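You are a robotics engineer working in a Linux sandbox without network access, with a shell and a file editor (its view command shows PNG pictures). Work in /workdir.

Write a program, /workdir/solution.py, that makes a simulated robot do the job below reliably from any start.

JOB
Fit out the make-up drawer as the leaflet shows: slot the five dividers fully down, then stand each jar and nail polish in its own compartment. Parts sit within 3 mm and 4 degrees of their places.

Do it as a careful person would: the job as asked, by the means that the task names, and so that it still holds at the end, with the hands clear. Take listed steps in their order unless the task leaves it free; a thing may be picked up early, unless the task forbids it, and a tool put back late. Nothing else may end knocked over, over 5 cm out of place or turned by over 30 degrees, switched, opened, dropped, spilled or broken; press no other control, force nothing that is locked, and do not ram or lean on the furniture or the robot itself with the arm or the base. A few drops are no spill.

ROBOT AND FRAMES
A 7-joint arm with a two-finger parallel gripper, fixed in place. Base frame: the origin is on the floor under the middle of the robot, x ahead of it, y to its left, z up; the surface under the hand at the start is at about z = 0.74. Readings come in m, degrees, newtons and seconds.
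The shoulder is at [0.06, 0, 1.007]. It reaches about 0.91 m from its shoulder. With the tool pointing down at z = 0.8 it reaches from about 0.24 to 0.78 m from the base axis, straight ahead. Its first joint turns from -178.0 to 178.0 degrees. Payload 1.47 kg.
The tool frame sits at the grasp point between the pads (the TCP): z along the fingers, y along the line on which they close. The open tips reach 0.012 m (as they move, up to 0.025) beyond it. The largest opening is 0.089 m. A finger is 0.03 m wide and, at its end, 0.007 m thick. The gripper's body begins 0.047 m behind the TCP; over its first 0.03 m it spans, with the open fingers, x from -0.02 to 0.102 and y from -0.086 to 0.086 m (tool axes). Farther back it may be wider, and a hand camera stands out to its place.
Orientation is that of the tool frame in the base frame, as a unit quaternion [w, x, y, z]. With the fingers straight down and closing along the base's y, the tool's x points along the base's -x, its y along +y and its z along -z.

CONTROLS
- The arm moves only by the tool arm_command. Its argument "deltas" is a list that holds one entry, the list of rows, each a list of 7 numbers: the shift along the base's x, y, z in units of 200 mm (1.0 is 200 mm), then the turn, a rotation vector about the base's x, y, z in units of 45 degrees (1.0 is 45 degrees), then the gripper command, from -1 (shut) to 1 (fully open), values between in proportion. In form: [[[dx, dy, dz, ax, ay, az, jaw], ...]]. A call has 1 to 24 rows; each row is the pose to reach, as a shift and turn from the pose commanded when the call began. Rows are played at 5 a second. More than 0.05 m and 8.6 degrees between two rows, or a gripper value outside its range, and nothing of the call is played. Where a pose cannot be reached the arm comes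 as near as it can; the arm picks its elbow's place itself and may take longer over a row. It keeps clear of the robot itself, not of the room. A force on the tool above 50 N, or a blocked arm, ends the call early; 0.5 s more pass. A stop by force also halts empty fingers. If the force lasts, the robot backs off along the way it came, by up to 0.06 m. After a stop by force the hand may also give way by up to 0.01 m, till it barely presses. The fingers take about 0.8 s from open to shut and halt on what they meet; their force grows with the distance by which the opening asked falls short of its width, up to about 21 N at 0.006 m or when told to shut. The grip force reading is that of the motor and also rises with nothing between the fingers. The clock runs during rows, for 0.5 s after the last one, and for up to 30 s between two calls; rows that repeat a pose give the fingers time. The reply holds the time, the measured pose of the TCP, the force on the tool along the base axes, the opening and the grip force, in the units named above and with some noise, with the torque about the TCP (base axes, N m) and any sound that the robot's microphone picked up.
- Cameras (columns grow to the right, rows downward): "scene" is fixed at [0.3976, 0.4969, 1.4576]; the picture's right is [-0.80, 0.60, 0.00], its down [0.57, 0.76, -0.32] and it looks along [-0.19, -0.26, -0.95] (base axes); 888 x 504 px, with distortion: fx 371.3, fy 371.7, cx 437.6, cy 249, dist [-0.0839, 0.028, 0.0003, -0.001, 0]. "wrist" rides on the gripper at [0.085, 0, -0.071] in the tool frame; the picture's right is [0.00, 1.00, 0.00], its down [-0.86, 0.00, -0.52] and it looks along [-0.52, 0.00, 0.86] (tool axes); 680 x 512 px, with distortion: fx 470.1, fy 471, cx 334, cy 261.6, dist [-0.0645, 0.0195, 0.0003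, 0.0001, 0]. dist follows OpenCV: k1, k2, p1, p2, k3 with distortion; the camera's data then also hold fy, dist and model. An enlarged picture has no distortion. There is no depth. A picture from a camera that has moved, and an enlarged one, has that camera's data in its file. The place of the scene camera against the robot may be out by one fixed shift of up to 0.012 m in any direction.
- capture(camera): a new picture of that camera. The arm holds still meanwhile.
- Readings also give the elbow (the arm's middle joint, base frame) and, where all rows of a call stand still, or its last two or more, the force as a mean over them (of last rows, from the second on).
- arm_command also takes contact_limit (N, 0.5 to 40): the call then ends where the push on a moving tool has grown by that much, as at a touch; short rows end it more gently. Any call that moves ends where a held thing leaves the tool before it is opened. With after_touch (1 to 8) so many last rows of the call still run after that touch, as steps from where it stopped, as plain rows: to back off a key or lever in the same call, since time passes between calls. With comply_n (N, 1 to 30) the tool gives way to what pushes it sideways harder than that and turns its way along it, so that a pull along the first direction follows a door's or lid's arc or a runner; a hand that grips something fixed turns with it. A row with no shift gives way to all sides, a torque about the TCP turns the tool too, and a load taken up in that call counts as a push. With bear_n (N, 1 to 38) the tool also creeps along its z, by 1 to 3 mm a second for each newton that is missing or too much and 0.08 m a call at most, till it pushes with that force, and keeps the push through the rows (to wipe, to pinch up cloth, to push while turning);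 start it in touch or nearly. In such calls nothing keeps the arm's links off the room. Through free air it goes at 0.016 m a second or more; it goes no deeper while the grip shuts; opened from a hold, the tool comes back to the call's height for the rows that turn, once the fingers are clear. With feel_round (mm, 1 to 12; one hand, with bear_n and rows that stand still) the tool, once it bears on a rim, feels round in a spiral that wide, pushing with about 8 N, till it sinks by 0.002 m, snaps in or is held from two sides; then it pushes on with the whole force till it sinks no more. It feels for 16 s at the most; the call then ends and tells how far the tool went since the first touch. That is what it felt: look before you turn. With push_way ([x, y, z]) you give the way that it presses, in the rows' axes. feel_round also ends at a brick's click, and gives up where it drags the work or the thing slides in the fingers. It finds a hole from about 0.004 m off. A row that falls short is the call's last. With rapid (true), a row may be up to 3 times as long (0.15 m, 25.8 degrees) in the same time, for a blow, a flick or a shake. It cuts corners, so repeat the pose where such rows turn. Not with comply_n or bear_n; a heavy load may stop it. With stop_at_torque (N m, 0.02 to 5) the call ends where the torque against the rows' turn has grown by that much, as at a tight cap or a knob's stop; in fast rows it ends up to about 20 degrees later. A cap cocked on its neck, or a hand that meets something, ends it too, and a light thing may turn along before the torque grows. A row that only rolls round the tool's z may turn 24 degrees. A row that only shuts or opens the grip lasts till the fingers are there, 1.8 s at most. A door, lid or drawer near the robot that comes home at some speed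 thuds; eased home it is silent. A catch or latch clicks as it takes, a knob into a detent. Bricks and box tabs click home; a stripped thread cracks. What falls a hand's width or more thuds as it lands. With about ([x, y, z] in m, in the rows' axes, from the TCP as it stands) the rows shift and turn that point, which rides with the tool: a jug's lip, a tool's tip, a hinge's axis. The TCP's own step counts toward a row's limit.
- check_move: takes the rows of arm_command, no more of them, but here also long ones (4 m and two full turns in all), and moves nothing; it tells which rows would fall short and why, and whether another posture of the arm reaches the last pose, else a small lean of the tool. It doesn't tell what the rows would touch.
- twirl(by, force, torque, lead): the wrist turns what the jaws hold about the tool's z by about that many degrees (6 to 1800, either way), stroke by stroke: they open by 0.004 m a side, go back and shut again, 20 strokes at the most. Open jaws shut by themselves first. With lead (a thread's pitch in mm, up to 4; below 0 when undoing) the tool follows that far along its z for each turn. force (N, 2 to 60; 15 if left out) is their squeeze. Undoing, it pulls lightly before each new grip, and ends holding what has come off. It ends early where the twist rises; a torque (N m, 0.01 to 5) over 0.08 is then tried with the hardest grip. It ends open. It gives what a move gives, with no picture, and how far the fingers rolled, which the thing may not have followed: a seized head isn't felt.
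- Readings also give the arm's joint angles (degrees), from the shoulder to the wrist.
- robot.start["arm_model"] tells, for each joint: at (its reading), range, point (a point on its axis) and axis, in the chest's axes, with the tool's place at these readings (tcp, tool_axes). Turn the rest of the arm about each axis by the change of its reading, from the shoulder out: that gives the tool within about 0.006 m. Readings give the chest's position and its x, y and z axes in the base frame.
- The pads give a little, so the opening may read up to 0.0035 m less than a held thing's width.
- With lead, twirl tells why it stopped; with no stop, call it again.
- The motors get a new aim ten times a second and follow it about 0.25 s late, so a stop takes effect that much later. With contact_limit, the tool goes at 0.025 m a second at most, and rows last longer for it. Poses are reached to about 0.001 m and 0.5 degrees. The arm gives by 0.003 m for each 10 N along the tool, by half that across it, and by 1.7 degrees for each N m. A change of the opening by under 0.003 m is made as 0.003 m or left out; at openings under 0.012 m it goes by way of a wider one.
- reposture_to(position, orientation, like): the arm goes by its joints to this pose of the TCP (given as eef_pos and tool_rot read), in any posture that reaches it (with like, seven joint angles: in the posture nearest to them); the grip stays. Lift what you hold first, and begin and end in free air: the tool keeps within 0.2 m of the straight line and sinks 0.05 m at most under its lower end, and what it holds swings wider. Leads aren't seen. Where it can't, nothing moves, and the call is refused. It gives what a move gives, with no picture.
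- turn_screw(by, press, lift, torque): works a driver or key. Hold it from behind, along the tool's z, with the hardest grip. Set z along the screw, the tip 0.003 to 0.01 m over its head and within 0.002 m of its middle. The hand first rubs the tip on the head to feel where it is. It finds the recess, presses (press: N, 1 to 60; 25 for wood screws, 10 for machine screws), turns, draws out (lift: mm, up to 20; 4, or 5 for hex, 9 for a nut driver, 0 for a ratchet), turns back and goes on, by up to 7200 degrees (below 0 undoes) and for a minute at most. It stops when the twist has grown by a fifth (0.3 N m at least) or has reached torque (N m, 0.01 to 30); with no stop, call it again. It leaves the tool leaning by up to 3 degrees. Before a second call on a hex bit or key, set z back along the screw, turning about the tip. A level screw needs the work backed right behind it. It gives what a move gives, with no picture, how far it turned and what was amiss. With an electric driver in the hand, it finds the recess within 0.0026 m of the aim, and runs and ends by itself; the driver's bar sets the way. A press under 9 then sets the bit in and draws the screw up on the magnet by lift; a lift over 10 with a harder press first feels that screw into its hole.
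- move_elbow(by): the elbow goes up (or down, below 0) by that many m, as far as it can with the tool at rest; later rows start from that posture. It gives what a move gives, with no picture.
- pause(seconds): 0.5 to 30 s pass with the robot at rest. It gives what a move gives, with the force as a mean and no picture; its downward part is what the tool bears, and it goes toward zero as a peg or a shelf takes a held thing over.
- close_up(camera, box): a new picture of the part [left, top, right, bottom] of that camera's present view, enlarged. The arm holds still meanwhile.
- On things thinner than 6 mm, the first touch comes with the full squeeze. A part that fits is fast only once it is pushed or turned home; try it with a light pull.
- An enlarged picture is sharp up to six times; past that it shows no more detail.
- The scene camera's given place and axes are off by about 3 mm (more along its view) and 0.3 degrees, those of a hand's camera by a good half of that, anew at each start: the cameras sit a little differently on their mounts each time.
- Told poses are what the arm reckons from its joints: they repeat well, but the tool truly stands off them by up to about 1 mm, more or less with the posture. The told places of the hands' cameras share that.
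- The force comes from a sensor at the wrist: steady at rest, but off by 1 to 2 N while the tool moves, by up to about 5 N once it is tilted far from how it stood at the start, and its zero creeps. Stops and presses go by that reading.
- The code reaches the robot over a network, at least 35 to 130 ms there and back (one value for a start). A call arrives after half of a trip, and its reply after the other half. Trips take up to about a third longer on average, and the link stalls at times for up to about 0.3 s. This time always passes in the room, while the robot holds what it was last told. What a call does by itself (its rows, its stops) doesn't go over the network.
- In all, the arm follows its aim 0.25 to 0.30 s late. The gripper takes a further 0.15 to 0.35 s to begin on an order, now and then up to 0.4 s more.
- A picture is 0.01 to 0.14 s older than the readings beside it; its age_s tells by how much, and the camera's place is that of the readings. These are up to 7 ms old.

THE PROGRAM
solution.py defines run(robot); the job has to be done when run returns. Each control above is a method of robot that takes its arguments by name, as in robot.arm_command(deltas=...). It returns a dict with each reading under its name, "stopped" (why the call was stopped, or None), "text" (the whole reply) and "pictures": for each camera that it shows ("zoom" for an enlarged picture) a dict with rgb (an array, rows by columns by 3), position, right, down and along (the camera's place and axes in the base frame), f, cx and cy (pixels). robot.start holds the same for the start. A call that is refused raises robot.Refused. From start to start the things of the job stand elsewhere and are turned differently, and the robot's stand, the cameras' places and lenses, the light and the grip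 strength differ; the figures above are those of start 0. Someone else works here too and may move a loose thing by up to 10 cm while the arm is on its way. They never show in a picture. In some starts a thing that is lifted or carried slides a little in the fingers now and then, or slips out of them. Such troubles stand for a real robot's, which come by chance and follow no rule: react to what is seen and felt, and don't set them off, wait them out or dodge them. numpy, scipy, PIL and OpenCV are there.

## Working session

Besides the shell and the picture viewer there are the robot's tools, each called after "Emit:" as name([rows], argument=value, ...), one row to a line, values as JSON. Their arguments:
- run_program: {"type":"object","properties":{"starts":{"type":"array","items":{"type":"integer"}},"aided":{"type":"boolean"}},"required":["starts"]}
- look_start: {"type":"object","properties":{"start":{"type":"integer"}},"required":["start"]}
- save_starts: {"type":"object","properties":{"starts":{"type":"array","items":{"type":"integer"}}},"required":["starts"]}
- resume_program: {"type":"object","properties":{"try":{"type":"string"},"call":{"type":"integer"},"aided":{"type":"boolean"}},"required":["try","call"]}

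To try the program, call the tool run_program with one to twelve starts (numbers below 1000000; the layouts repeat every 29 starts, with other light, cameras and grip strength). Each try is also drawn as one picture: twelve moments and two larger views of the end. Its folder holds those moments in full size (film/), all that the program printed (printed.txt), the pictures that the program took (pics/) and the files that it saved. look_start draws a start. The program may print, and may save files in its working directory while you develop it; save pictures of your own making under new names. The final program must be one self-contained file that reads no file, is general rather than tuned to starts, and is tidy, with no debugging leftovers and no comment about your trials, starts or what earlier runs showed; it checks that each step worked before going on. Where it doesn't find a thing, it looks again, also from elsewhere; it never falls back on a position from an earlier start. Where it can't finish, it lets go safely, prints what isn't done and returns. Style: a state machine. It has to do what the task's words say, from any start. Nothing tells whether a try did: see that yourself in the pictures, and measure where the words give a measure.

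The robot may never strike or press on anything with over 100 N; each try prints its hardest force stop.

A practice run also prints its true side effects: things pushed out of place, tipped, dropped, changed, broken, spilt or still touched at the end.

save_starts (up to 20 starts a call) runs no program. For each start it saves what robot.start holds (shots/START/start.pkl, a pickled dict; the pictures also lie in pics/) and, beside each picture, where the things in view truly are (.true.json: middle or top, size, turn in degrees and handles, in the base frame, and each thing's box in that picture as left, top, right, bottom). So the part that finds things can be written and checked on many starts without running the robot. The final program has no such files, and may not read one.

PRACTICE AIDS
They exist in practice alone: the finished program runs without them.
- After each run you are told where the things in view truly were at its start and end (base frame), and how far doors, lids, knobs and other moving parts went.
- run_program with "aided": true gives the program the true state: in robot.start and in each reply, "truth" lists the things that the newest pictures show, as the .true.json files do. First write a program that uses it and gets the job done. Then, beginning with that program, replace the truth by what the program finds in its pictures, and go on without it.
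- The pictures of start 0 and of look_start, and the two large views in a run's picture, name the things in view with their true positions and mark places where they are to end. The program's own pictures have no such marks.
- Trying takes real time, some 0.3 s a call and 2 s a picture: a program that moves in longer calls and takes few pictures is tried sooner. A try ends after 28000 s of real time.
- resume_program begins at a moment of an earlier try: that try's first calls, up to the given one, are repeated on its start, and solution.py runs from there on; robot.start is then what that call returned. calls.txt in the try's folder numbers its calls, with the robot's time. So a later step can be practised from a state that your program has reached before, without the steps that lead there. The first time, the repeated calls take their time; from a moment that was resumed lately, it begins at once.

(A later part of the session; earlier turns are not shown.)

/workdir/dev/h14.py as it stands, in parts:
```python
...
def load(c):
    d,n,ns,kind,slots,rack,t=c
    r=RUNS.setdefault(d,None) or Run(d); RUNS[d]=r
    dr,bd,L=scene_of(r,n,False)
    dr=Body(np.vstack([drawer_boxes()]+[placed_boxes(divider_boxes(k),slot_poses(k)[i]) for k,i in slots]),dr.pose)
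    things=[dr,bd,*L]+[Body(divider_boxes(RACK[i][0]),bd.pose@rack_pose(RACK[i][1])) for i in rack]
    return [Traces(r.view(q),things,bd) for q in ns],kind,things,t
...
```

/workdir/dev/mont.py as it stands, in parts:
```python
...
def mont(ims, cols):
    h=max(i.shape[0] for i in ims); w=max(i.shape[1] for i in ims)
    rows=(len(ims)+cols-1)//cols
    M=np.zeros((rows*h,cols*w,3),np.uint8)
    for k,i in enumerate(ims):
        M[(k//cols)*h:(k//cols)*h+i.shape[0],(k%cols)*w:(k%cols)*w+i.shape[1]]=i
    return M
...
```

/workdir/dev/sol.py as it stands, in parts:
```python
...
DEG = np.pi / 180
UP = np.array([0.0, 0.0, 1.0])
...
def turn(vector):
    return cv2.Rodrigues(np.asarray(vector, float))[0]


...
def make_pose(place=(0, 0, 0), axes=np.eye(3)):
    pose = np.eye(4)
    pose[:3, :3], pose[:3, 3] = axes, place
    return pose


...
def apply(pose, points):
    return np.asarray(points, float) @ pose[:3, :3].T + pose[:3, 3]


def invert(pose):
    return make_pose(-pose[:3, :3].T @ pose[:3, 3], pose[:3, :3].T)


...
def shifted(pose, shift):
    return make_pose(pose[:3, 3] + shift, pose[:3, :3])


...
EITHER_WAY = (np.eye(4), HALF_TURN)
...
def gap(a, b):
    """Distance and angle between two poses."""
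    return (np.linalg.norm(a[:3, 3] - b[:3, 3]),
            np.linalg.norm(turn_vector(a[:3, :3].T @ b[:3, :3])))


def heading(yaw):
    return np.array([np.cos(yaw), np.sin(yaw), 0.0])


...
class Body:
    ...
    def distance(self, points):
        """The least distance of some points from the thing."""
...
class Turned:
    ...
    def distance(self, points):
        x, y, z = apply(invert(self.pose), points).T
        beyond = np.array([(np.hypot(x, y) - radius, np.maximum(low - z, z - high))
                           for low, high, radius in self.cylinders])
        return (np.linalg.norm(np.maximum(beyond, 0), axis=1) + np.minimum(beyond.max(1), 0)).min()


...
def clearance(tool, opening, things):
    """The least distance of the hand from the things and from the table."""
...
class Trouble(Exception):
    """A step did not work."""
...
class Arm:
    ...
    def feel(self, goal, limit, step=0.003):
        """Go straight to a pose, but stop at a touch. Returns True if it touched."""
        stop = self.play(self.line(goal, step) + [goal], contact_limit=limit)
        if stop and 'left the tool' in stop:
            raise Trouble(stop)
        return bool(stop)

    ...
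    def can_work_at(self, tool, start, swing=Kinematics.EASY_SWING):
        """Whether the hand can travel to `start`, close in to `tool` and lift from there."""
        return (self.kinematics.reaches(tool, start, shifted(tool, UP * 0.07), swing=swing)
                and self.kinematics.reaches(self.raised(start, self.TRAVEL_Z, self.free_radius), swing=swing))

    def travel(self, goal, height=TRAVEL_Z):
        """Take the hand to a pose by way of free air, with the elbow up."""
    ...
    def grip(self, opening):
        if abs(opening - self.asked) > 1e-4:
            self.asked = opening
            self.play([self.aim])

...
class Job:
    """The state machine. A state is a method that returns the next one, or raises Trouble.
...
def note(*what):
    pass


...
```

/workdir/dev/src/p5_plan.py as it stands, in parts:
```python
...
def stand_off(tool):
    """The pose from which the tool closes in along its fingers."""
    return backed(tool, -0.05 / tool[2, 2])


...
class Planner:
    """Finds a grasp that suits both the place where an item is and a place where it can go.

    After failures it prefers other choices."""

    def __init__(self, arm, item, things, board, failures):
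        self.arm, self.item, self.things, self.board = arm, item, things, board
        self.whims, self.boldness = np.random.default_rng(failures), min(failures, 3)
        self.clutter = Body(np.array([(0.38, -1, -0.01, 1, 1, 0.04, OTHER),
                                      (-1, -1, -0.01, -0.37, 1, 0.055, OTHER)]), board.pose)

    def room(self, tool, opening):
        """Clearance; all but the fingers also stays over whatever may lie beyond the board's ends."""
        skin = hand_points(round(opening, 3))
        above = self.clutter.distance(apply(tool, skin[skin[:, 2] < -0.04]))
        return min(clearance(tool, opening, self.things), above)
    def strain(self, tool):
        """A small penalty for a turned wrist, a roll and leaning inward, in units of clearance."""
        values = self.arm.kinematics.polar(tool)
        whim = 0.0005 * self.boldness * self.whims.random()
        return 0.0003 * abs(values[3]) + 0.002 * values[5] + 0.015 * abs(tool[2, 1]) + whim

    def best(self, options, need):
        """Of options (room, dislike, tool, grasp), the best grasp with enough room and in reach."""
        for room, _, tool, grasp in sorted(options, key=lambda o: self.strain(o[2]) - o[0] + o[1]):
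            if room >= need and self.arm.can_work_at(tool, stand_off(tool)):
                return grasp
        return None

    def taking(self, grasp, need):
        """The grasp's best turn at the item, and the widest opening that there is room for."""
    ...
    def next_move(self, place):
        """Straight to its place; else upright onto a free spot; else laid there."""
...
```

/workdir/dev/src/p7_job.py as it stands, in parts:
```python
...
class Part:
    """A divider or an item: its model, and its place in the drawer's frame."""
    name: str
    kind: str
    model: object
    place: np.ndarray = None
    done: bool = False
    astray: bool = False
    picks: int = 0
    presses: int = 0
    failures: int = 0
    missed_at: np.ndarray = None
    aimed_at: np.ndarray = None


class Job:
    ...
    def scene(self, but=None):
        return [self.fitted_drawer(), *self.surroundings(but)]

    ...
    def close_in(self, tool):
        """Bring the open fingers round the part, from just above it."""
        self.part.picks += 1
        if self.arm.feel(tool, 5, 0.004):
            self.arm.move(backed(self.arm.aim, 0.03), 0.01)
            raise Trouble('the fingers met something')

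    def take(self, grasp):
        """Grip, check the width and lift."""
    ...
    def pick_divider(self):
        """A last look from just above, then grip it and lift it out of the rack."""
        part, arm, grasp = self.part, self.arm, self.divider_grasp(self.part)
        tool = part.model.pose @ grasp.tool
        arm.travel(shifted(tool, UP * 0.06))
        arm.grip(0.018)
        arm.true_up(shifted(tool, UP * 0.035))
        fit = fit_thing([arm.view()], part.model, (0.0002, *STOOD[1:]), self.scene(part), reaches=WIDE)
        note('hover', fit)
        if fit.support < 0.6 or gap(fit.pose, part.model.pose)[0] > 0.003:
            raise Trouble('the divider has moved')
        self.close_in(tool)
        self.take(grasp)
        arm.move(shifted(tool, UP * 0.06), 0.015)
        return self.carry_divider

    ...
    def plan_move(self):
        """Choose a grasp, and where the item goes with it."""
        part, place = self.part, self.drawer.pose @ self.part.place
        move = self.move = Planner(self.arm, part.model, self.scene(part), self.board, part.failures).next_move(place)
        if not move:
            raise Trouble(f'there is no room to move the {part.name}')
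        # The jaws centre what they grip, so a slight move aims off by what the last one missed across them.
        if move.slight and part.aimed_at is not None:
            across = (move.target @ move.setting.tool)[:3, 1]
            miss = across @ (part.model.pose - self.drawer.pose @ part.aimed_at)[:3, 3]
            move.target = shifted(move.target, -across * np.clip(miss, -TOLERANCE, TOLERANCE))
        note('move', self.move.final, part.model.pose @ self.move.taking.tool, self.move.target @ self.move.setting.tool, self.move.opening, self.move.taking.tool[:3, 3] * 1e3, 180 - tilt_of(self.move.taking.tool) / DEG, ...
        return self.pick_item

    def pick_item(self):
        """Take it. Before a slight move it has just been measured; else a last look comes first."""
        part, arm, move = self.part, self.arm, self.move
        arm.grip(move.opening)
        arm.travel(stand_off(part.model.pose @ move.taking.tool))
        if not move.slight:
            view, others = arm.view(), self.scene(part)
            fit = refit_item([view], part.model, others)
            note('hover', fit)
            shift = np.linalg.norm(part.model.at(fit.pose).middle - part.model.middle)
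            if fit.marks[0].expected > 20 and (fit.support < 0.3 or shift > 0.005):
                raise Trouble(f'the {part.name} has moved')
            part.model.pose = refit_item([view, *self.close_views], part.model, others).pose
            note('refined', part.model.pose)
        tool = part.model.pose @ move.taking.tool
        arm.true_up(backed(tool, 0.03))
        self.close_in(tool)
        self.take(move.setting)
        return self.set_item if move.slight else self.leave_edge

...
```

```bash
cd /workdir; sed -n 1,300p dev/src/p4_arm.py; sed -n 185,195p dev/src/p5_plan.py; head -5 runs/040_start424/calls.txt; grep -n -i -E "stop" runs/040_start424/calls.txt | cut -c1-220 | sed -n 1,70p
```

```text
# ---------------------------------------------------------------- the hand and what is in its way

FULL_OPENING = 0.0887
CAMERA_PLACE = np.array([0.085, 0.0, -0.071])
CAMERA_WAY = unit([-0.52, 0.0, 0.86])
PAD_HALF, PAD_LENGTH = 0.0155, 0.038


def tip_reach(opening):
    """How far the finger tips lie beyond the TCP; the fingers ride on 55 mm links."""
    return np.sqrt(0.055 ** 2 - (0.0355 - (FULL_OPENING - opening) / 2) ** 2) - 0.030


def finger_boxes(opening):
    """Pad and back rib of the finger on the tool's +y side."""
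    y, tip = opening / 2, tip_reach(opening)
    return [((-PAD_HALF, y, tip - PAD_LENGTH), (PAD_HALF, y + 0.007, tip)),
            ((-0.012, y + 0.007, tip - 0.052), (0.012, y + 0.0135, tip - 0.008))]


@lru_cache(maxsize=None)
def hand_points(opening):
    """Points on the skin of the hand, in the tool's frame."""
    finger = np.vstack([box_skin(low, high, (0.007, 0.0036, 0.007)) for low, high in finger_boxes(opening)])
    joint = np.array([0, opening / 2 + 0.016, tip_reach(opening) - 0.044])
    knuckle = np.array([0, 0.055 + 0.385 * opening, -0.039 - 0.28 * opening])
    link = np.vstack([np.linspace(joint + (x, 0, 0), knuckle + (x / 2, 0, 0), 6) for x in (-0.015, 0, 0.015)]
                     + [np.linspace(knuckle, (0, 0.052, -0.090), 4)])
    camera = box_skin((-0.014, -0.014, -0.026), (0.014, 0.014, 0.002), 0.014)
    rest = [link, link * (1, -1, 1),
            box_skin((-0.024, -0.050, -0.075), (0.024, 0.050, -0.047), 0.009),
            box_skin((-0.034, -0.050, -0.160), (0.034, 0.050, -0.085), 0.025),
            box_skin((-0.057, -0.017, -0.122), (-0.034, 0.017, -0.080), 0.017),
            box_skin((-0.042, -0.048, -0.290), (0.042, 0.048, -0.185), 0.035),
            np.linspace((0.035, 0, -0.117), (0.075, 0, -0.088), 4),
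            apply(make_pose(CAMERA_PLACE, axes_from((1, 0, 0), CAMERA_WAY)), camera)]
    return np.vstack([finger, finger * (1, -1, 1), *rest])


def clearance(tool, opening, things):
    """The least distance of the hand from the things and from the table."""
    points = apply(tool, hand_points(round(opening, 3)))
    least = points[:, 2].min() - TABLE_Z
    for thing in things:
        if least > -0.003:
            least = min(least, thing.distance(points))
    return least


def camera_aim(target, distance, yaw, lean=0.0):
    """The tool pose that puts the target in the middle of the hand's picture.

    The camera stands on the side `yaw`; `lean` swings the fingers toward that side,
    and at 31 degrees the camera looks straight down."""
    axes = axes_from(heading(yaw), heading(yaw) * np.sin(lean) - UP * np.cos(lean))
    return make_pose(target - axes @ (CAMERA_WAY * distance + CAMERA_PLACE), axes)


# ---------------------------------------------------------------- the arm

class Trouble(Exception):
    """A step did not work."""


class Kinematics:
    """The arm's joints, for planning postures with the elbow up."""
    SWING, EASY_SWING, BEND = 106.5 * DEG, 102 * DEG, (36 * DEG, 168 * DEG)  # to keep off the robot's body

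    def __init__(self, start):
        model, chest = start['arm_model'], np.array(start['chest position'])
        self.rest = np.radians(model['at'])
        self.limits = np.radians(model['range']) + (4 * DEG, -4 * DEG)
        self.limits[0], self.limits[3] = (-self.SWING, self.SWING), self.BEND
        self.pivots, self.axes = np.array(model['point']) + chest, unit(model['axis'])
        self.tool = make_pose(np.array(model['tcp']) + chest, np.transpose(model['tool_axes']))
        self.shoulder = self.pivots[0]

    def forward(self, joints):
        frame, axes, pivots = np.eye(4), [], []
        for axis, pivot, angle in zip(self.axes, self.pivots, joints - self.rest):
            axes.append(frame[:3, :3] @ axis)
            pivots.append(apply(frame, pivot))
            spin = turn(axis * angle)
            frame = frame @ make_pose(pivot - spin @ pivot, spin)
        return frame @ self.tool, np.array(axes), np.array(pivots)

    def polar(self, pose):
        """A tool pose as azimuth, radius, height, spin about the tool and two parts of lean."""
        x, y = pose[:2, 3] - self.shoulder[:2]
        azimuth = np.arctan2(y, x)
        axes = turn(-UP * azimuth) @ pose[:3, :3]
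        lean = unit(np.cross(-UP, axes[:, 2])) * np.arccos(np.clip(-axes[2, 2], -1, 1))
        return np.array([azimuth, np.hypot(x, y), pose[2, 3], yaw_of(turn(-lean) @ axes), *lean[:2]])

    def from_polar(self, values):
        azimuth, radius, z, spin, *lean = values
        axes = turn(UP * azimuth) @ turn([*lean, 0]) @ axes_from(heading(spin), -UP)
        return make_pose(self.shoulder * (1, 1, 0) + radius * heading(azimuth) + z * UP, axes)

    def solve(self, pose):
        """Joint angles for a tool pose, or None if it is out of reach."""
        azimuth, _, _, spin, _, _ = self.polar(pose)
        joints = np.array([azimuth, 0.3, 0.0, 1.6, 0.0, 1.1, -spin])
        last = np.inf
        for count in range(40):
            tool, axes, pivots = self.forward(joints)
            error = np.concatenate([pose[:3, 3] - tool[:3, 3],
                                    0.3 * cv2.Rodrigues(pose[:3, :3] @ tool[:3, :3].T)[0][:, 0]])
            size = np.linalg.norm(error)
            if size < 3e-4:
                return joints
            if count > 6 and size > 0.97 * last:
                break
            last = size
            jacobian = np.vstack([np.cross(axes, tool[:3, 3] - pivots).T, 0.3 * axes.T])
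            jacobian[:, 2] = 0
            change = jacobian.T @ np.linalg.solve(jacobian @ jacobian.T + 1e-4 * np.eye(6), error)
            joints = np.clip(joints + change * min(1, 0.5 / abs(change).max()), *self.limits.T)
        return None

    def reaches(self, *poses, swing=EASY_SWING):
        return all(joints is not None and abs(joints[0]) <= swing for joints in map(self.solve, poses))


class Arm:
    """Moves, grips and pictures. `aim` is the pose that was commanded last."""
    TRAVEL_Z = 0.93

    def __init__(self, robot):
        self.robot, self.reading = robot, robot.start
        self.kinematics = Kinematics(robot.start)
        self.aim = self.pose
        self.asked = 0.0 if robot.start['finger_force'] > 8 else self.opening
        self.mounting, self.gains = np.zeros(6), {}
        self.free_radius = 0.62

    @property
    def pose(self):
        w, x, y, z = self.reading['tool_rot']
        return make_pose(self.reading['eef_pos'], Rotation.from_quat([x, y, z, w]).as_matrix())

    @property
    def opening(self):
        return self.reading['gripper_width']

    @property
    def holding(self):
        return self.asked == 0 and self.opening > 0.0015

    @property
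    def wrench(self):
        return np.array([self.reading['force'], self.reading['torque']])

    def play(self, path, **options):
        """Go through the poses of a path. Returns why the arm stopped early, or None."""
        jaw = float(np.clip(2 * self.asked / FULL_OPENING - 1, -1, 1))
        for first in range(0, len(path), 20):
            part = path[first:first + 20]
            rows = [[*((pose[:3, 3] - self.aim[:3, 3]) / 0.2),
                     *(turn_vector(pose[:3, :3] @ self.aim[:3, :3].T) / (45 * DEG)), jaw] for pose in part]
            self.reading = self.robot.arm_command(deltas=[np.array(rows).tolist()], **options)
            self.aim = part[-1]
            if self.reading['stopped']:
                self.aim = self.pose
                return self.reading['stopped']
        return None

    def stands_at(self, pose):
        distance, angle = gap(self.pose, pose)
        return distance < 0.004 and angle < 2 * DEG

    def follow(self, path, **options):
        """Go through free air, and make sure of the arrival."""
        stop = self.play(path, **options)
        if not stop and not self.stands_at(path[-1]):
            self.aim = self.pose
            if np.linalg.norm(self.wrench[0]) < 6:
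                stop = self.play(self.line(path[-1], 0.02) + [path[-1]], **options)
        if stop or not self.stands_at(path[-1]):
            self.aim = self.pose
            raise Trouble(stop or 'the arm fell short')

    def line(self, goal, step):
        distance, angle = gap(self.aim, goal)
        count = int(np.ceil(max(distance / step, angle / min(7 * DEG, 6 * step), 1)))
        spin = turn_vector(goal[:3, :3] @ self.aim[:3, :3].T)
        return [make_pose(self.aim[:3, 3] + (goal[:3, 3] - self.aim[:3, 3]) * share,
                          turn(spin * share) @ self.aim[:3, :3])
                for share in np.arange(1, count + 1) / count]

    def move(self, goal, step=0.025, **options):
        """Go straight to a pose through free air."""
        if max(gap(self.aim, goal)) > 1e-4:
            self.follow(self.line(goal, step) + [goal], **options)

    def approach(self, goal):
        """Go straight to a pose among other things, where a touch is a trouble."""
        self.move(goal, 0.01, contact_limit=8)

    def settle(self, goal):
        """Go slowly to a pose and stand there for a steady reading of the force."""
        stop = self.play(self.line(goal, 0.003) + [goal] * 2)
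        if stop:
            raise Trouble(stop)

    def true_up(self, goal):
        """Go to a pose, then take out what the arm misses it by."""
        self.approach(goal)
        self.aim = self.pose
        self.settle(goal)

    def feel(self, goal, limit, step=0.003):
        """Go straight to a pose, but stop at a touch. Returns True if it touched."""
        stop = self.play(self.line(goal, step) + [goal], contact_limit=limit)
        if stop and 'left the tool' in stop:
            raise Trouble(stop)
        return bool(stop)

    def swing(self, goal):
        """Go round the shoulder, keeping the last joint within its range."""
        a, b = self.kinematics.polar(self.aim), self.kinematics.polar(goal)
        b[0] = a[0] + wrap(b[0] - a[0])
        fine = [self.kinematics.from_polar(a + (b - a) * share) for share in np.linspace(0, 1, 41)]
        distance, angle = np.array([gap(p, q) for p, q in zip(fine, fine[1:])]).max(0) * 40
        count = int(np.ceil(1.4 * max(distance / 0.035, angle / (8 * DEG), 0.5)))
        eased = np.arange(1, count + 1) / count
        eased -= 0.39 * np.sin(2 * np.pi * eased) / (2 * np.pi)
        self.follow([self.kinematics.from_polar(a + (b - a) * share) for share in eased] + [goal])

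    def raised(self, pose, z, radius=np.inf):
        """The pose lifted to a height, and drawn in to a radius or as far as reach demands."""
        lifted = shifted(pose, UP * max(0.0, z - pose[2, 3]))
        inward = unit(-pose[:3, 3] * (1, 1, 0))
        least = max(0.0, np.hypot(*pose[:2, 3]) - radius - max(0.0, lifted[2, 3] - self.TRAVEL_Z) / 2)
        options = (shifted(lifted, inward * (least + d)) for d in np.arange(0, 0.15, 0.01))
        return next((option for option in options if self.kinematics.solve(option) is not None), lifted)

    def can_work_at(self, tool, start, swing=Kinematics.EASY_SWING):
        """Whether the hand can travel to `start`, close in to `tool` and lift from there."""
        return (self.kinematics.reaches(tool, start, shifted(tool, UP * 0.07), swing=swing)
                and self.kinematics.reaches(self.raised(start, self.TRAVEL_Z, self.free_radius), swing=swing))

    def travel(self, goal, height=TRAVEL_Z):
        """Take the hand to a pose by way of free air, with the elbow up."""
        above = self.raised(goal, height, self.free_radius)
        joints = self.kinematics.solve(above)
        if joints is None:
            raise Trouble('a pose is out of reach')
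        self.move(self.raised(self.aim, height), 0.035)
        self.move(self.raised(self.aim, height, self.free_radius), 0.035)
        x, y, z, w = Rotation.from_matrix(above[:3, :3]).as_quat().tolist()
        try:
            self.reading = self.robot.reposture_to(position=above[:3, 3].tolist(), orientation=[w, x, y, z],
                                                   like=np.degrees(joints).tolist())
        except self.robot.Refused:
            self.swing(above)
        if self.reading['stopped'] or not self.stands_at(above):
            self.aim = self.pose
            raise Trouble(self.reading['stopped'] or 'the arm fell short')
        self.aim = above
        self.move(self.raised(goal, height), 0.02)
        self.approach(goal)

    def carry(self, goal, z, overhang):
        """Take a held thing, which sticks out by `overhang`, to a pose by way of the height z."""
        self.move(self.raised(self.aim, z), 0.015)
        self.move(self.raised(self.aim, z, self.free_radius - overhang))
        self.swing(self.raised(goal, z, self.free_radius - overhang))
        self.move(self.raised(goal, z))
        self.move(goal, 0.015)

    def grip(self, opening):
        if abs(opening - self.asked) > 1e-4:
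            self.asked = opening
            self.play([self.aim])

    def view(self, camera='wrist'):
        picture = self.robot.capture(camera=camera)['pictures'][camera]
        view = View(picture, self.gains.setdefault(camera, white_balance(picture)))
        if camera == 'wrist':
            view.correct(self.mounting)
            for (low, high), side in product(finger_boxes(self.opening), (1, -1)):
                view.hide(apply(self.pose, corners(np.subtract(low, 0.001), np.add(high, 0.001)) * (1, side, 1)))
        return view

    def close_up(self, view, points):
        """An enlarged picture of the part of the hand's present view that holds some points."""
        pixels = np.clip(view.project(points) - View.BORDER, 0, np.array(view.size) - 2 * View.BORDER - 1)
        box = np.concatenate([pixels.min(0), pixels.max(0)]).astype(int).tolist()
        zoom = View(self.robot.close_up(camera='wrist', box=box)['pictures']['zoom'], self.gains['wrist'])
        zoom.pose = view.pose @ invert(view.told) @ zoom.told
        return zoom
            move = (move or self.plan(standing, False, need)
                    or self.plan(list(islice(self.lying_places(spots, standing), 3)), False, need))
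        return move


# ---------------------------------------------------------------- planning how to right a fallen divider

LEANS = np.array((0, 14, -14, 28, -28)) * DEG
ROLLS = np.array((0, 6, -6, 20, -20)) * DEG


1 0.1 s capture
2 9.3 s reposture_to
3 9.4 s capture
4 10.7 s reposture_to
5 10.8 s capture
```

```bash
cd /workdir; awk '$2>530 && $2<720' runs/040_start424/calls.txt | tr '\n' ';' | sed 's/arm_command/A/g; s/reposture_to/R/g; s/capture/C/g; s/ s / /g'; echo; cat dev/build.sh; ls dev; ls runs/040_start424/pics | sed -n 80,130p | tr '\n' ' '
```

```text
355 531.6 R;356 531.7 C;357 534.4 A;358 536.2 R;359 539.6 A;360 539.7 C;361 541.5 A;362 542.8 A;363 545.2 A;364 547.5 A;365 548.9 A;366 551.0 A;367 553.7 A;368 553.7 C;369 555.5 A;370 556.8 A;371 560.4 A;372 561.7 A;373 564.0 A;374 565.0 A;375 566.7 A;376 568.1 A;377 570.0 R;378 571.3 A;379 572.7 A;380 572.8 C;381 574.2 A;382 576.8 R;383 576.8 C;384 580.5 R;385 580.6 C;386 582.8 A;387 584.6 R;388 588.1 A;389 588.2 C;390 590.0 A;391 591.3 A;392 593.7 A;393 595.8 A;394 597.5 A;395 599.3 A;396 600.4 A;397 601.8 A;398 606.3 A;399 607.5 A;400 610.0 A;401 611.2 R;402 612.8 A;403 612.9 C;404 615.7 R;405 615.8 C;406 620.0 R;407 620.0 C;408 627.3 R;409 628.4 A;410 628.5 C;411 629.6 A;412 632.4 R;413 633.5 A;414 633.6 C;415 636.6 A;416 639.3 R;417 640.4 A;418 640.5 C;419 645.9 A;420 647.0 A;421 652.1 R;422 657.2 A;423 657.2 C;424 659.8 A;425 662.4 A;426 667.1 R;427 668.2 A;428 669.7 A;429 669.7 C;430 670.8 A;431 673.6 R;432 674.7 A;433 674.8 C;434 678.0 A;435 679.1 A;436 681.8 R;437 686.8 A;438 686.9 C;439 689.2 A;440 691.9 A;441 696.6 R;442 697.6 A;443 699.2 A;444 699.2 C;445 700.3 A;446 703.1 R;447 704.2 A;448 704.2 C;449 706.6 A;450 707.6 A;451 709.5 R;452 713.1 A;453 713.2 C;454 715.1 A;455 716.3 A;456 718.8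 A;
#!/bin/bash
# build.sh [dev]: join the parts; with "dev" add the logging wrapper
cd /workdir
cat dev/src/p*.py > dev/sol.py
cp dev/sol.py solution.py
if [ -n "$1" ]; then cat dev/wrap.py >> solution.py; fi
if [ -n "$2" ]; then cat "$2" >> solution.py; fi
python3 -m py_compile solution.py
a1.py
a2.py
a3.py
a4.py
a5.py
a6.py
a7.py
a8.py
b1.py
b10.py
b11.py
b2.py
b3.py
b4.py
b5.py
b6.py
b7.py
b8.py
b9.py
build.sh
c1.py
c2.py
c3.py
c4.py
c5.py
c6.py
c7.py
c8.py
cases.py
crop.py
d1.py
d2.py
d3.py
data.py
dv.py
e1.py
e2.py
e3.py
e4.py
e5.py
e6.py
ev.py
ev2.py
ev3.py
f1.py
final.sh
final_032.py
final_033.py
final_040.py
g1.py
g2.py
g3.py
g4.py
g5.py
h1.py
h10.py
h11.py
h12.py
h13.py
h14.py
h15.py
h16.py
h2.py
h3.py
h4.py
h5.py
h6.py
h7.py
h8.py
h9.py
hs.sh
kin0.py
layouts.pkl
lg.sh
li.py
lib0.py
lr.sh
m0.png
m1.png
m2.png
m3.png
m4.png
meas.py
mkresume.py
mkresume2.py
mont.py
placed.pkl
rect.py
sol.py
src
src_old
src_old10
src_old2
src_old3
src_old4
src_old5
src_old6
src_old7
src_old8
src_old9
straycases.pkl
strays.pkl
t1.py
t2.py
t3.py
t4.py
t5.py
t6.py
vis0.py
wrap.py
x1.py
x2.py
x3.py
x4.py
x5.py
xb.sh
xdrop.py
xgive.py
xitem.py
114_wrist.png 121_wrist.json 121_wrist.png 130_wrist.json 130_wrist.png 179_wrist.json 179_wrist.png 185_wrist.json 185_wrist.png 193_wrist.json 193_wrist.png 244_wrist.json 244_wrist.png 251_wrist.json 251_wrist.png 258_wrist.json 258_wrist.png 304_wrist.json 304_wrist.png 311_wrist.json 311_wrist.png 318_wrist.json 318_wrist.png 365_wrist.json 365_wrist.png 367_wrist.json 367_wrist.png 369_wrist.json 369_wrist.png 371_wrist.json 371_wrist.png 375_wrist.json 375_wrist.png 384_wrist.json 384_wrist.png 397_wrist.json 397_wrist.png 400_wrist.json 400_wrist.png 402_wrist.json 402_wrist.png 406_wrist.json 406_wrist.png 415_wrist.json 415_wrist.png 427_wrist.json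 427_wrist.png 431_wrist.json 431_wrist.png 433_wrist.json 433_wrist.png 
```

```bash
cd /workdir; cat dev/wrap.py; cat dev/mkresume2.py; cat dev/xitem.py; cat dev/mont.py; ls runs/040_start424/pics | grep png | sed -n 55,80p | tr '\n' ' '
```

```text
# ======== development wrapper (not part of the final program)
import pickle as _pk
_LOG = []
_LAST = {}


def _fmt(x):
    if isinstance(x, Fit) and x.pose is None:
        return 'Fit(None)'
    if isinstance(x, Fit):
        return 'Fit(%s yaw %.2f tilt %.2f sup %.2f n %d sig %s)' % ((x.pose[:3, 3] * 1e3).round(1), yaw_of(x.pose) / DEG, tilt_of(x.pose) / DEG, x.support, x.count, np.r_[x.sigma[:3] * 1e3, x.sigma[3:] / DEG].round(2))
    if isinstance(x, dict) and 'eef_pos' in x:
        return 'R(%s F%s T%s w%.1f ff%s %s)' % ((np.array(x['eef_pos']) * 1e3).round(1), x['force'], x['torque'], x['gripper_width'] * 1e3, x['finger_force'], x['stopped'] or '')
    if isinstance(x, np.ndarray) and x.shape == (4, 4):
        return 'P(%s yaw %.2f tilt %.1f)' % ((x[:3, 3] * 1e3).round(1), yaw_of(x) / DEG, tilt_of(x) / DEG)
    if isinstance(x, np.ndarray) and x.shape == (6,):
        return str(np.r_[x[:3] * 1e3, x[3:] / DEG].round(2))
    if isinstance(x, np.ndarray):
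        return str(x.round(4))
    if isinstance(x, float):
        return '%.4g' % x
    return str(x)


def note(*what):
    _LOG.append('[%d] ' % _LAST.get('n', 0) + ' '.join(_fmt(w) for w in what))


class _Proxy:
    def __init__(self, robot):
        self._r, self.start, self.Refused, self.calls = robot, robot.start, robot.Refused, []

    def __getattr__(self, name):
        def call(**kw):
            _LAST['n'] = len(self.calls) + 1
            try:
                r = getattr(self._r, name)(**kw)
            except self.Refused as e:
                self.calls.append((name, kw, 'refused: %s' % e))
                note('REFUSED', name, e)
                raise
            keep = dict(r)
            keep['pictures'] = {c: {k: v for k, v in p.items() if k != 'rgb'} for c, p in r['pictures'].items()}
            self.calls.append((name, kw, keep))
            if r.get('stopped') and 'contact_limit' not in kw:
                note('STOP', name, r['stopped'])
            for line in r['text'].split('\n'):
                if any(w in line for w in ('sound', 'heard', 'thud', 'click', 'out of reach')):
                    note('TEXT', line)
            return r
        return call


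_run = run


def run(robot):
    import traceback, time
    proxy = _Proxy(robot)
    for name, f in list(vars(Job).items()):
        if callable(f) and f.__code__.co_argcount == 1 and not name.startswith('_') and name not in ('run', 'fitted_drawer', 'obstacles', 'holding', 'scene', 'surroundings', 'choose', 'report', 'aim_over_place', 'variation'):
            def wrapped(self, f=f, name=name):
                note('==', name, getattr(self.part, 'name', ''))
                try:
                    return f(self)
                except Trouble as e:
                    note('TROUBLE', name, e)
                    raise
            wrapped.__name__ = name
            setattr(Job, name, wrapped)
    t0 = time.process_time()
    try:
        _run(proxy)
    except Exception:
        note(traceback.format_exc())
        print('CRASH', traceback.format_exc()[-400:])
    note('cpu', time.process_time() - t0)
    open('log.txt', 'w').write('\n'.join(_LOG) + '\n')
    _pk.dump((robot.start, proxy.calls), open('calls.pkl', 'wb'))
import sys,re,pickle,numpy as np
# mkresume2.py run call done astray: take up a job after a divider was dropped
d='runs/'+sys.argv[1]; upto=int(sys.argv[2]); done=int(sys.argv[3])
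log='\n'.join(l for l in open(d+'/log.txt').read().split('\n') if re.match(r'\[(\d+)\]',l) and int(re.match(r'\[(\d+)\]',l).group(1))<=upto)
start,_=pickle.load(open(d+'/calls.pkl','rb'))
def pose(pat):
    return [([float(v)/1e3 for v in m.group(1).split()],float(m.group(2))) for m in re.finditer(pat+r'\(\[([^\]]*)\] yaw (\S+)',log)]
plan=re.search(r"plan ([{].*)",log).group(1)
mount=[float(v) for v in re.search(r'mounting \[([^\]]*)\]',log).group(1).split()]
leaf=[([float(v)/1e3 for v in m.group(1).split()],float(m.group(2))) for m in re.finditer(r'leaflet P\(\[([^\]]*)\] yaw (\S+) tilt \S+ (\S+)',log) if float(m.group(3))>0.5]
print(f'''

# ======== practice only: take up a job after a drop
_init0 = Job.__init__
def _init1(self, robot):
    robot.start.setdefault('arm_model', {start['arm_model']!r})
    robot.start.setdefault('chest position', {start['chest position']!r})
    _init0(self, robot)
    P = lambda p, z=None: level_pose((p[0][0], p[0][1], z or p[0][2]), p[1] * DEG)
    self.arm.mounting = np.array({mount}) * np.r_[[1e-3] * 3, [DEG] * 3]
    self.arm.asked = self.arm.opening
    self.drawer = Body(drawer_boxes(), P({pose('drawer Fit')[-1]}, BOARD_Z))
    self.board = Body(board_boxes(), P({pose('board Fit')[-1]}, BOARD_Z))
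    for p in {leaf}:
        self.leaflets.append(Body(np.array([(-CARD_HALF, 0, -0.1, CARD_HALF, CARD_HEIGHT, 0, OTHER)]), P(p) @ CARD))
    pose = P({leaf[0]})
    self.arm.free_radius = pose[:3, 3] @ pose[:3, 1] - 0.07
    self.plan = {plan}
    slots = slot_poses('long') + slot_poses('short')
    for k, (kind, x) in enumerate(RACK):
        done = k < {done}
        self.dividers.append(Part(kind + ' divider', kind, Body(divider_boxes(kind), self.drawer.pose @ slots[k] if done else self.board.pose @ rack_pose(x)), slots[k] if done else None, done))
    part = self.dividers[{done}]
    part.astray, part.failures, part.picks = True, 1, 1
    part.model.pose = P({pose('DROPPED . P')[-1]}, BOARD_Z)
    self.drawer_found = self.calibrated = self.surveyed = self.inspected = True
    self.MOST_TROUBLES = 8
    note('mounting', self.arm.mounting); note('board', Fit(self.board.pose)); note('drawer', Fit(self.drawer.pose)); note('leaflet', pose, 0.9)
Job.__init__ = _init1
_choose = Job.choose
def choose(self):
    return self.withdraw if all(d.done for d in self.dividers if d.kind == RACK[{done}][0]) else _choose(self)
Job.choose = choose
Job.report = lambda self: print('dividers done', [bool(d.done) for d in self.dividers], self.troubles)
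''')


# ======== practice only: let go of an item somewhere over the drawer
_play = Arm.play
_DROP = {'job': None, 'seen': set(), 'rng': None}


def _drop_play(self, path, **options):
    job = _DROP['job']
    if job and job.hold is not None and job.part in job.items and job.move.final and not job.move.slight and job.part.name not in _DROP['seen'] and len(path) <= 24:
        local = [apply(invert(job.drawer.pose), p[:3, 3]) for p in path]
        over = [i for i, p in enumerate(local) if abs(p[0]) < 0.16 and abs(p[1]) < 0.12]
        if over and job.part.colour_wanted:
            n = max(1, int(_DROP['rng'].choice(over[:max(1, len(over) - 3)])) - 1)
            _DROP['seen'].add(job.part.name)
            wide = self.opening + 0.008
            rows = [[*((p[:3, 3] - self.aim[:3, 3]) / 0.2), *(turn_vector(p[:3, :3] @ self.aim[:3, :3].T) / (45 * DEG)),
                     -1.0 if i < n - 1 else 2 * wide / FULL_OPENING - 1] for i, p in enumerate(path[:n + 4])]
            self.reading = self.robot.arm_command(deltas=[np.array(rows).tolist()])
            self.aim = self.pose
            self.asked = wide
            note('DROPPED', job.part.name, local[n] * 1e3)
            return 'let go: the held thing left the tool'
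    return _play(self, path, **options)


Arm.play = _drop_play
_init, _recover = Job.__init__, Job.recover


def _drop_init(self, robot):
    _init(self, robot)
    _DROP['job'] = self
    _DROP['rng'] = np.random.default_rng(int(robot.start['pictures']['scene']['rgb'].astype(np.int64).sum()))


def _drop_recover(self):
    if self.part and self.part.failures >= 5:
        self.part.picks = 99
    return _recover(self)


Part.colour_wanted = True
Job.__init__, Job.recover, Job.MOST_TROUBLES = _drop_init, _drop_recover, 60
import sys, pickle, numpy as np, cv2
def mont(ims, cols):
    h=max(i.shape[0] for i in ims); w=max(i.shape[1] for i in ims)
    rows=(len(ims)+cols-1)//cols
    M=np.zeros((rows*h,cols*w,3),np.uint8)
    for k,i in enumerate(ims):
        M[(k//cols)*h:(k//cols)*h+i.shape[0],(k%cols)*w:(k%cols)*w+i.shape[1]]=i
    return M
if __name__=='__main__':
  for g in range(5):
    ims=[]
    for s in range(g*6,min(29,g*6+6)):
        d=pickle.load(open(f'shots/{s}/start.pkl','rb'))
        im=d['pictures']['scene']['rgb'][:,:,::-1].copy()
        cv2.putText(im,str(s),(5,30),0,1,(0,0,255),2)
        ims.append(im)
    cv2.imwrite(f'dev/m{g}.png',mont(ims,2))
371_wrist.png 375_wrist.png 384_wrist.png 397_wrist.png 400_wrist.png 402_wrist.png 406_wrist.png 415_wrist.png 427_wrist.png 431_wrist.png 433_wrist.png 437_wrist.png 452_wrist.png 454_wrist.png 456_wrist.png 459_wrist.png 463_wrist.png 468_wrist.png 473_wrist.png 479_wrist.png 484_wrist.png 489_wrist.png 495_wrist.png 499_wrist.png 505_wrist.png 514_wrist.png 
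```

```bash
cd /workdir; cat > dev/k1.py <<'E'
import glob, json, sys, numpy as np, cv2
sys.path.insert(0,'dev')
from mont import mont
fs=sorted(glob.glob('runs/040_start424/pics/*_wrist.json'), key=lambda f:int(f.split('/')[-1].split('_')[0]))
jar=np.array([.543,.134,.764])
ims=[]
for f in fs:
    j=json.load(open(f)); p=np.array(j['position']); R=np.column_stack([j['right'],j['down'],j['along']])
    C=np.column_stack([[0,1,0],[-0.856,0,-0.517],[-0.517,0,0.856]])
    T=R@C.T; tcp=p-T@[.085,0,-.071]
    if np.linalg.norm(tcp-jar)<0.13:
        n=f.split('/')[-1].split('_')[0]
        print(n,(tcp-jar).round(3),'z',T[:,2].round(2),'y',T[:,1].round(2))
        im=cv2.imread(f.replace('.json','.png')); cv2.putText(im,n,(5,30),0,1,(0,0,255),2); ims.append(cv2.resize(im,None,fx=.6,fy=.6))
cv2.imwrite('dev/m0.png',mont(ims[:9],3))
E
python3 dev/k1.py
```

```text
437 [-0.05   0.004  0.1  ] z [ 0. -0. -1.] y [ 0.26 -0.97  0.  ]
473 [ 0.05  -0.065  0.061] z [-0.54  0.46 -0.71] y [ 0.65  0.76 -0.  ]
489 [ 0.04  -0.078  0.061] z [-0.55  0.45 -0.71] y [0.63 0.78 0.  ]
578 [-0.11  -0.011  0.064] z [ 0.24  0.77 -0.59] y [ 0.96 -0.29  0.  ]
735 [ 0.059 -0.054  0.06 ] z [-0.54  0.45 -0.71] y [ 0.64  0.77 -0.  ]
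755 [ 0.058 -0.053  0.06 ] z [-0.53  0.46 -0.71] y [ 0.66  0.75 -0.  ]
770 [ 0.059 -0.052  0.06 ] z [-0.54  0.46 -0.71] y [0.65 0.76 0.  ]
785 [ 0.056 -0.052  0.06 ] z [-0.53  0.47 -0.71] y [ 0.66  0.75 -0.  ]
805 [ 0.054 -0.05   0.06 ] z [-0.53  0.47 -0.71] y [ 0.67  0.74 -0.  ]
821 [ 0.051 -0.053  0.06 ] z [-0.51  0.49 -0.71] y [0.7  0.72 0.  ]
836 [ 0.052 -0.05   0.06 ] z [-0.52  0.48 -0.71] y [0.68 0.73 0.  ]
856 [ 0.05  -0.051  0.06 ] z [-0.5   0.5  -0.71] y [0.71 0.71 0.  ]
871 [ 0.049 -0.051  0.06 ] z [-0.5   0.5  -0.71] y [ 0.71  0.71 -0.  ]
886 [ 0.048 -0.049  0.061] z [-0.5   0.49 -0.71] y [ 0.7   0.71 -0.  ]
902 [ 0.05  -0.048  0.06 ] z [-0.52  0.49 -0.71] y [0.69 0.73 0.  ]
917 [ 0.047 -0.05   0.06 ] z [-0.5   0.51 -0.71] y [0.71 0.7  0.  ]
933 [ 0.049 -0.048  0.061] z [-0.51  0.49 -0.7 ] y [0.69 0.72 0.  ]
952 [ 0.05  -0.048  0.06 ] z [-0.51  0.49 -0.7 ] y [0.69 0.73 0.  ]
967 [ 0.047 -0.05   0.06 ] z [-0.49  0.51 -0.71] y [ 0.72  0.7  -0.  ]
983 [ 0.037 -0.037  0.062] z [-0.43  0.41 -0.81] y [ 0.69  0.72 -0.  ]
1001 [ 0.05  -0.047  0.06 ] z [-0.52  0.48 -0.71] y [ 0.68  0.73 -0.  ]
1017 [ 0.047 -0.05   0.061] z [-0.5   0.51 -0.71] y [0.71 0.7  0.  ]
1032 [ 0.049 -0.048  0.06 ] z [-0.51  0.49 -0.71] y [0.69 0.72 0.  ]
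1051 [ 0.05  -0.048  0.06 ] z [-0.51  0.49 -0.71] y [ 0.69  0.72 -0.  ]
1067 [ 0.046 -0.051  0.06 ] z [-0.49  0.51 -0.71] y [ 0.72  0.69 -0.  ]
1082 [ 0.049 -0.049  0.06 ] z [-0.5   0.5  -0.71] y [0.7  0.71 0.  ]
1097 [ 0.05  -0.048  0.06 ] z [-0.51  0.48 -0.71] y [0.68 0.73 0.  ]
1113 [ 0.047 -0.05   0.06 ] z [-0.49  0.51 -0.71] y [0.72 0.7  0.  ]
```

View /workdir/dev/m0.png

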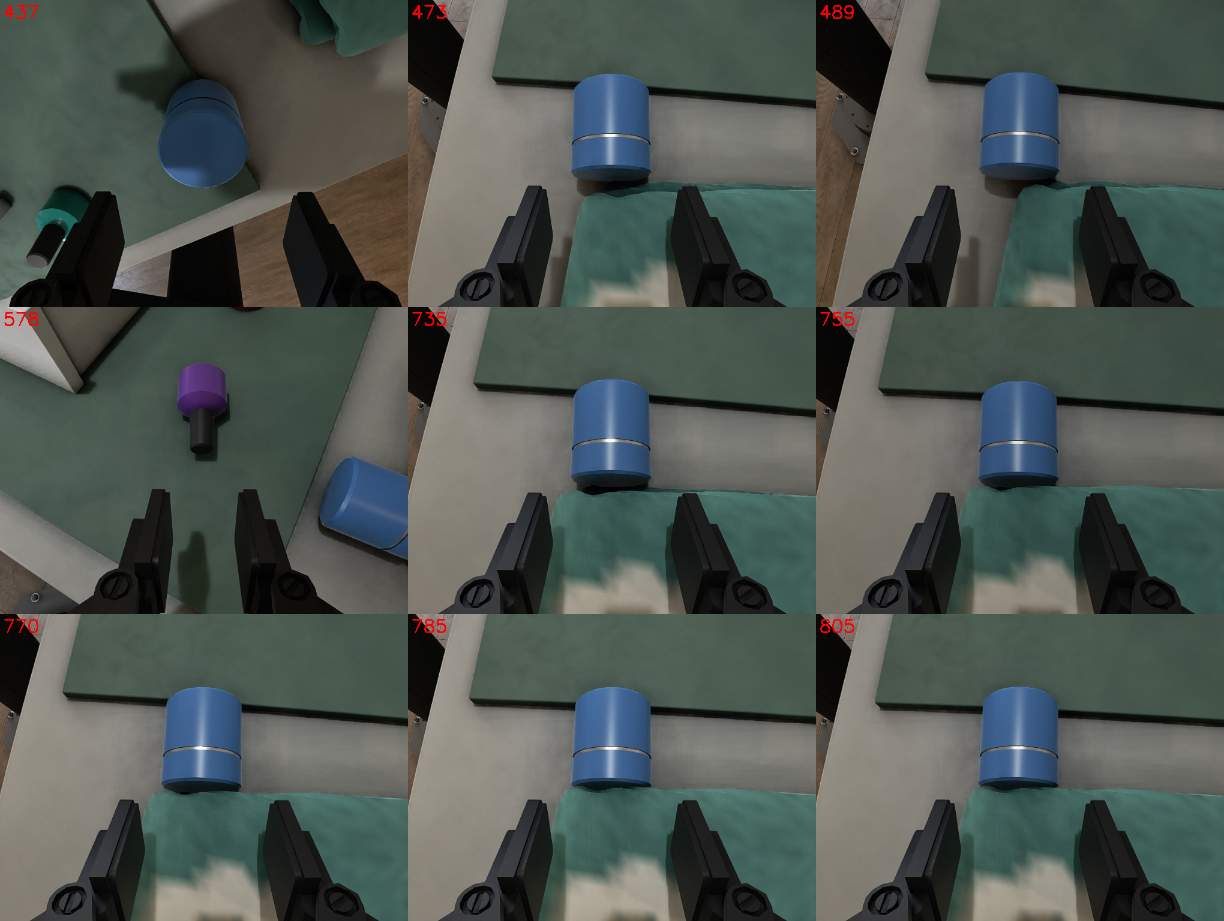

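```bash
cd /workdir; cp -r dev/src dev/src_old11; python3 - <<'E'
p='dev/src/p5_plan.py'; s=open(p).read()
s=s.replace('''    After failures it prefers other choices."""

    def __init__(self, arm, item, things, board, failures):
        self.arm, self.item, self.things, self.board = arm, item, things, board
''','''    After failures it prefers other choices, and keeps off the `barred` tool poses."""

    def __init__(self, arm, item, things, board, failures, barred=()):
        self.arm, self.item, self.things, self.board, self.barred = arm, item, things, board, barred
''')
s=s.replace('''    def best(self, options, need):
        """Of options (room, dislike, tool, grasp), the best grasp with enough room and in reach."""
        for room, _, tool, grasp in sorted(options, key=lambda o: self.strain(o[2]) - o[0] + o[1]):
            if room >= need and self.arm.can_work_at(tool, stand_off(tool)):
                return grasp
        return None
''','''    def is_barred(self, tool):
        gaps = (gap(tool @ spin, other) for other in self.barred for spin in EITHER_WAY)
        return any(distance < 0.04 and angle < 29 * DEG for distance, angle in gaps)

    def best(self, options, need):
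        """Of options (room, dislike, tool, grasp), the best grasp with enough room and in reach."""
        for room, _, tool, grasp in sorted(options, key=lambda o: self.strain(o[2]) - o[0] + o[1]):
            if room >= need and not self.is_barred(tool) and self.arm.can_work_at(tool, stand_off(tool)):
                return grasp
        return None
''')
open(p,'w').write(s)
p='dev/src/p7_job.py'; s=open(p).read()
s=s.replace('''    aimed_at: np.ndarray = None
''','''    aimed_at: np.ndarray = None
    barred: list = field(default_factory=list)
''')
s=s.replace('''        """Choose a grasp, and where the item goes with it."""
        part, place = self.part, self.drawer.pose @ self.part.place
        move = self.move = Planner(self.arm, part.model, self.scene(part), self.board, part.failures).next_move(place)
        if not move:
''','''        """Choose a grasp, and where the item goes with it. One that the hand did not get to comes last."""
        part, place = self.part, self.drawer.pose @ self.part.place
        planner = Planner(self.arm, part.model, self.scene(part), self.board, part.failures, part.barred)
        move = self.move = planner.next_move(place)
        if not move and part.barred:
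            part.barred.clear()
            return self.plan_move
        if not move:
''')
s=s.replace('''        part, arm, move = self.part, self.arm, self.move
        arm.grip(move.opening)
''','''        part, arm, move = self.part, self.arm, self.move
        part.barred.append(part.model.pose @ move.taking.tool)  # until the fingers are round it
        arm.grip(move.opening)
''')
s=s.replace('''        self.close_in(tool)
        self.take(move.setting)
''','''        self.close_in(tool)
        part.barred.clear()
        self.take(move.setting)
''')
open(p,'w').write(s)
E
diff -r dev/src_old11 dev/src; grep -n "field" dev/src/*.py | head; cat dev/xdrop.py | head -60; cat dev/lg.sh
```

```text
diff -r dev/src_old11/p5_plan.py dev/src/p5_plan.py
79c79
<     After failures it prefers other choices."""
---
>     After failures it prefers other choices, and keeps off the `barred` tool poses."""
81,82c81,82
<     def __init__(self, arm, item, things, board, failures):
<         self.arm, self.item, self.things, self.board = arm, item, things, board
---
>     def __init__(self, arm, item, things, board, failures, barred=()):
>         self.arm, self.item, self.things, self.board, self.barred = arm, item, things, board, barred
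98a99,102
>     def is_barred(self, tool):
>         gaps = (gap(tool @ spin, other) for other in self.barred for spin in EITHER_WAY)
>         return any(distance < 0.04 and angle < 29 * DEG for distance, angle in gaps)
> 
102c106
<             if room >= need and self.arm.can_work_at(tool, stand_off(tool)):
---
>             if room >= need and not self.is_barred(tool) and self.arm.can_work_at(tool, stand_off(tool)):
diff -r dev/src_old11/p7_job.py dev/src/p7_job.py
35a36
>     barred: list = field(default_factory=list)
580c581
<         """Choose a grasp, and where the item goes with it."""
---
>         """Choose a grasp, and where the item goes with it. One that the hand did not get to comes last."""
582c583,587
<         move = self.move = Planner(self.arm, part.model, self.scene(part), self.board, part.failures).next_move(place)
---
>         planner = Planner(self.arm, part.model, self.scene(part), self.board, part.failures, part.barred)
>         move = self.move = planner.next_move(place)
>         if not move and part.barred:
>             part.barred.clear()
>             return self.plan_move
595a601
>         part.barred.append(part.model.pose @ move.taking.tool)  # until the fingers are round it
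609a616
>         part.barred.clear()
dev/src/p1_base.py:7:from dataclasses import dataclass, field, replace
dev/src/p2_vision.py:338:    sigma: np.ndarray = field(default_factory=lambda: np.ones(6))
dev/src/p2_vision.py:339:    marks: list = field(default_factory=list)
dev/src/p7_job.py:36:    barred: list = field(default_factory=list)


# ======== practice only: let go of a divider at a random moment
_play = Arm.play
_DROP = {'job': None, 'left': None, 'seen': set(), 'rng': None}


def _drop_play(self, path, **options):
    job = _DROP['job']
    if job and job.hold is not None and job.part in job.dividers:
        k = job.dividers.index(job.part)
        if k in _DROP['which'] and k not in _DROP['seen']:
            rng = _DROP['rng']
            if _DROP['left'] is None:
                _DROP['left'] = int(rng.integers(4, 13) if rng.random() < 0.55 else rng.integers(13, 34))
            if _DROP['left'] < len(path):
                n = _DROP['left']
                _DROP['left'] = None
                _DROP['seen'].add(k)
                part = path[max(0, n - 19):n + 3]
                if n > 19:
                    _play(self, path[:n - 19])
                rows = [[*((p[:3, 3] - self.aim[:3, 3]) / 0.2), *(turn_vector(p[:3, :3] @ self.aim[:3, :3].T) / (45 * DEG)),
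                         -1.0 if i < min(n, 19) - 1 else -0.72] for i, p in enumerate(part)]
                self.reading = self.robot.arm_command(deltas=[np.array(rows).tolist()])
                self.aim = self.pose
                self.asked = 0.012
                note('DROPPED', k, self.pose)
                return 'let go: the held thing left the tool'
            _DROP['left'] -= len(path)
    return _play(self, path, **options)


Arm.play = _drop_play
_init = Job.__init__


def _drop_init(self, robot):
    _init(self, robot)
    _DROP['job'] = self
    _DROP['rng'] = rng = np.random.default_rng(int(robot.start['pictures']['scene']['rgb'].astype(np.int64).sum()))
    _DROP['which'] = WHICH(rng)


Job.__init__ = _drop_init
#!/bin/bash
# lg.sh dir [pattern to start from] [lines]
grep -vE "^\[[0-9]+\] h " runs/$1/log.txt | sed -E 's/ sig \[[^]]*\]//; s/ +/ /g; s/stopped in row ([0-9]+): the force.*/STOP \1/' | awk -v p="${2:-.}" '$0~p{f=1} f' | head -${3:-60} | cut -c1-${4:-190}
```

```bash
cd /workdir; cat > dev/xshirt.py <<'E'


# ======== practice only: no dividers; each item is first dropped beside the board's right end
_X = {'seen': set(), 'rng': None}
_init, _recover, _leave, _rack = Job.__init__, Job.recover, Job.leave_edge, Job.find_rack


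def _x_init(self, robot):
    _init(self, robot)
    _X['rng'] = np.random.default_rng(int(robot.start['pictures']['scene']['rgb'].astype(np.int64).sum()))


def find_rack(self):
    state = _rack(self)
    self.leaflets += [d.model for d in self.dividers]
    self.dividers = []
    return state


def leave_edge(self):
    part, arm, rng = self.part, self.arm, _X['rng']
    if part.name in _X['seen'] or not self.move.final:
        return _leave(self)
    _X['seen'].add(part.name)
    for _ in range(30):
        spot = apply(self.board.pose, (rng.uniform(0.355, 0.39), rng.uniform(-0.06, 0.09), 0.02))
        held = arm.aim @ self.hold
        lean = turn(heading(rng.uniform(0, 2 * np.pi)) * rng.uniform(25, 40) * DEG)
        tool = make_pose(spot, lean @ held[:3, :3]) @ invert(self.hold)
        others = [t for t in self.scene(part) if t is not self.board]
        if arm.can_work_at(tool, shifted(tool, UP * 0.05)) and min(t.distance(spot[None]) for t in others) > 0.06 and clearance(tool, 0.07, others) > 0.01:
            arm.travel(shifted(tool, UP * 0.05))
            arm.feel(tool, 4, 0.01)
            arm.grip(arm.opening + 0.015)
            note('DROPPED', part.name, spot)
            raise Trouble('let go')
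    return _leave(self)


def recover(self):
    if self.part and self.part.failures >= 8:
        self.part.picks = 99
    return _recover(self)


Job.__init__, Job.recover, Job.leave_edge, Job.find_rack, Job.MOST_TROUBLES = _x_init, recover, leave_edge, find_rack, 60
Job.inspect = Job.withdraw
Job.report = lambda self: print('items done', [bool(d.done) for d in self.items], self.troubles)
E
bash dev/build.sh dev dev/xshirt.py
```

```text
(no output)
```

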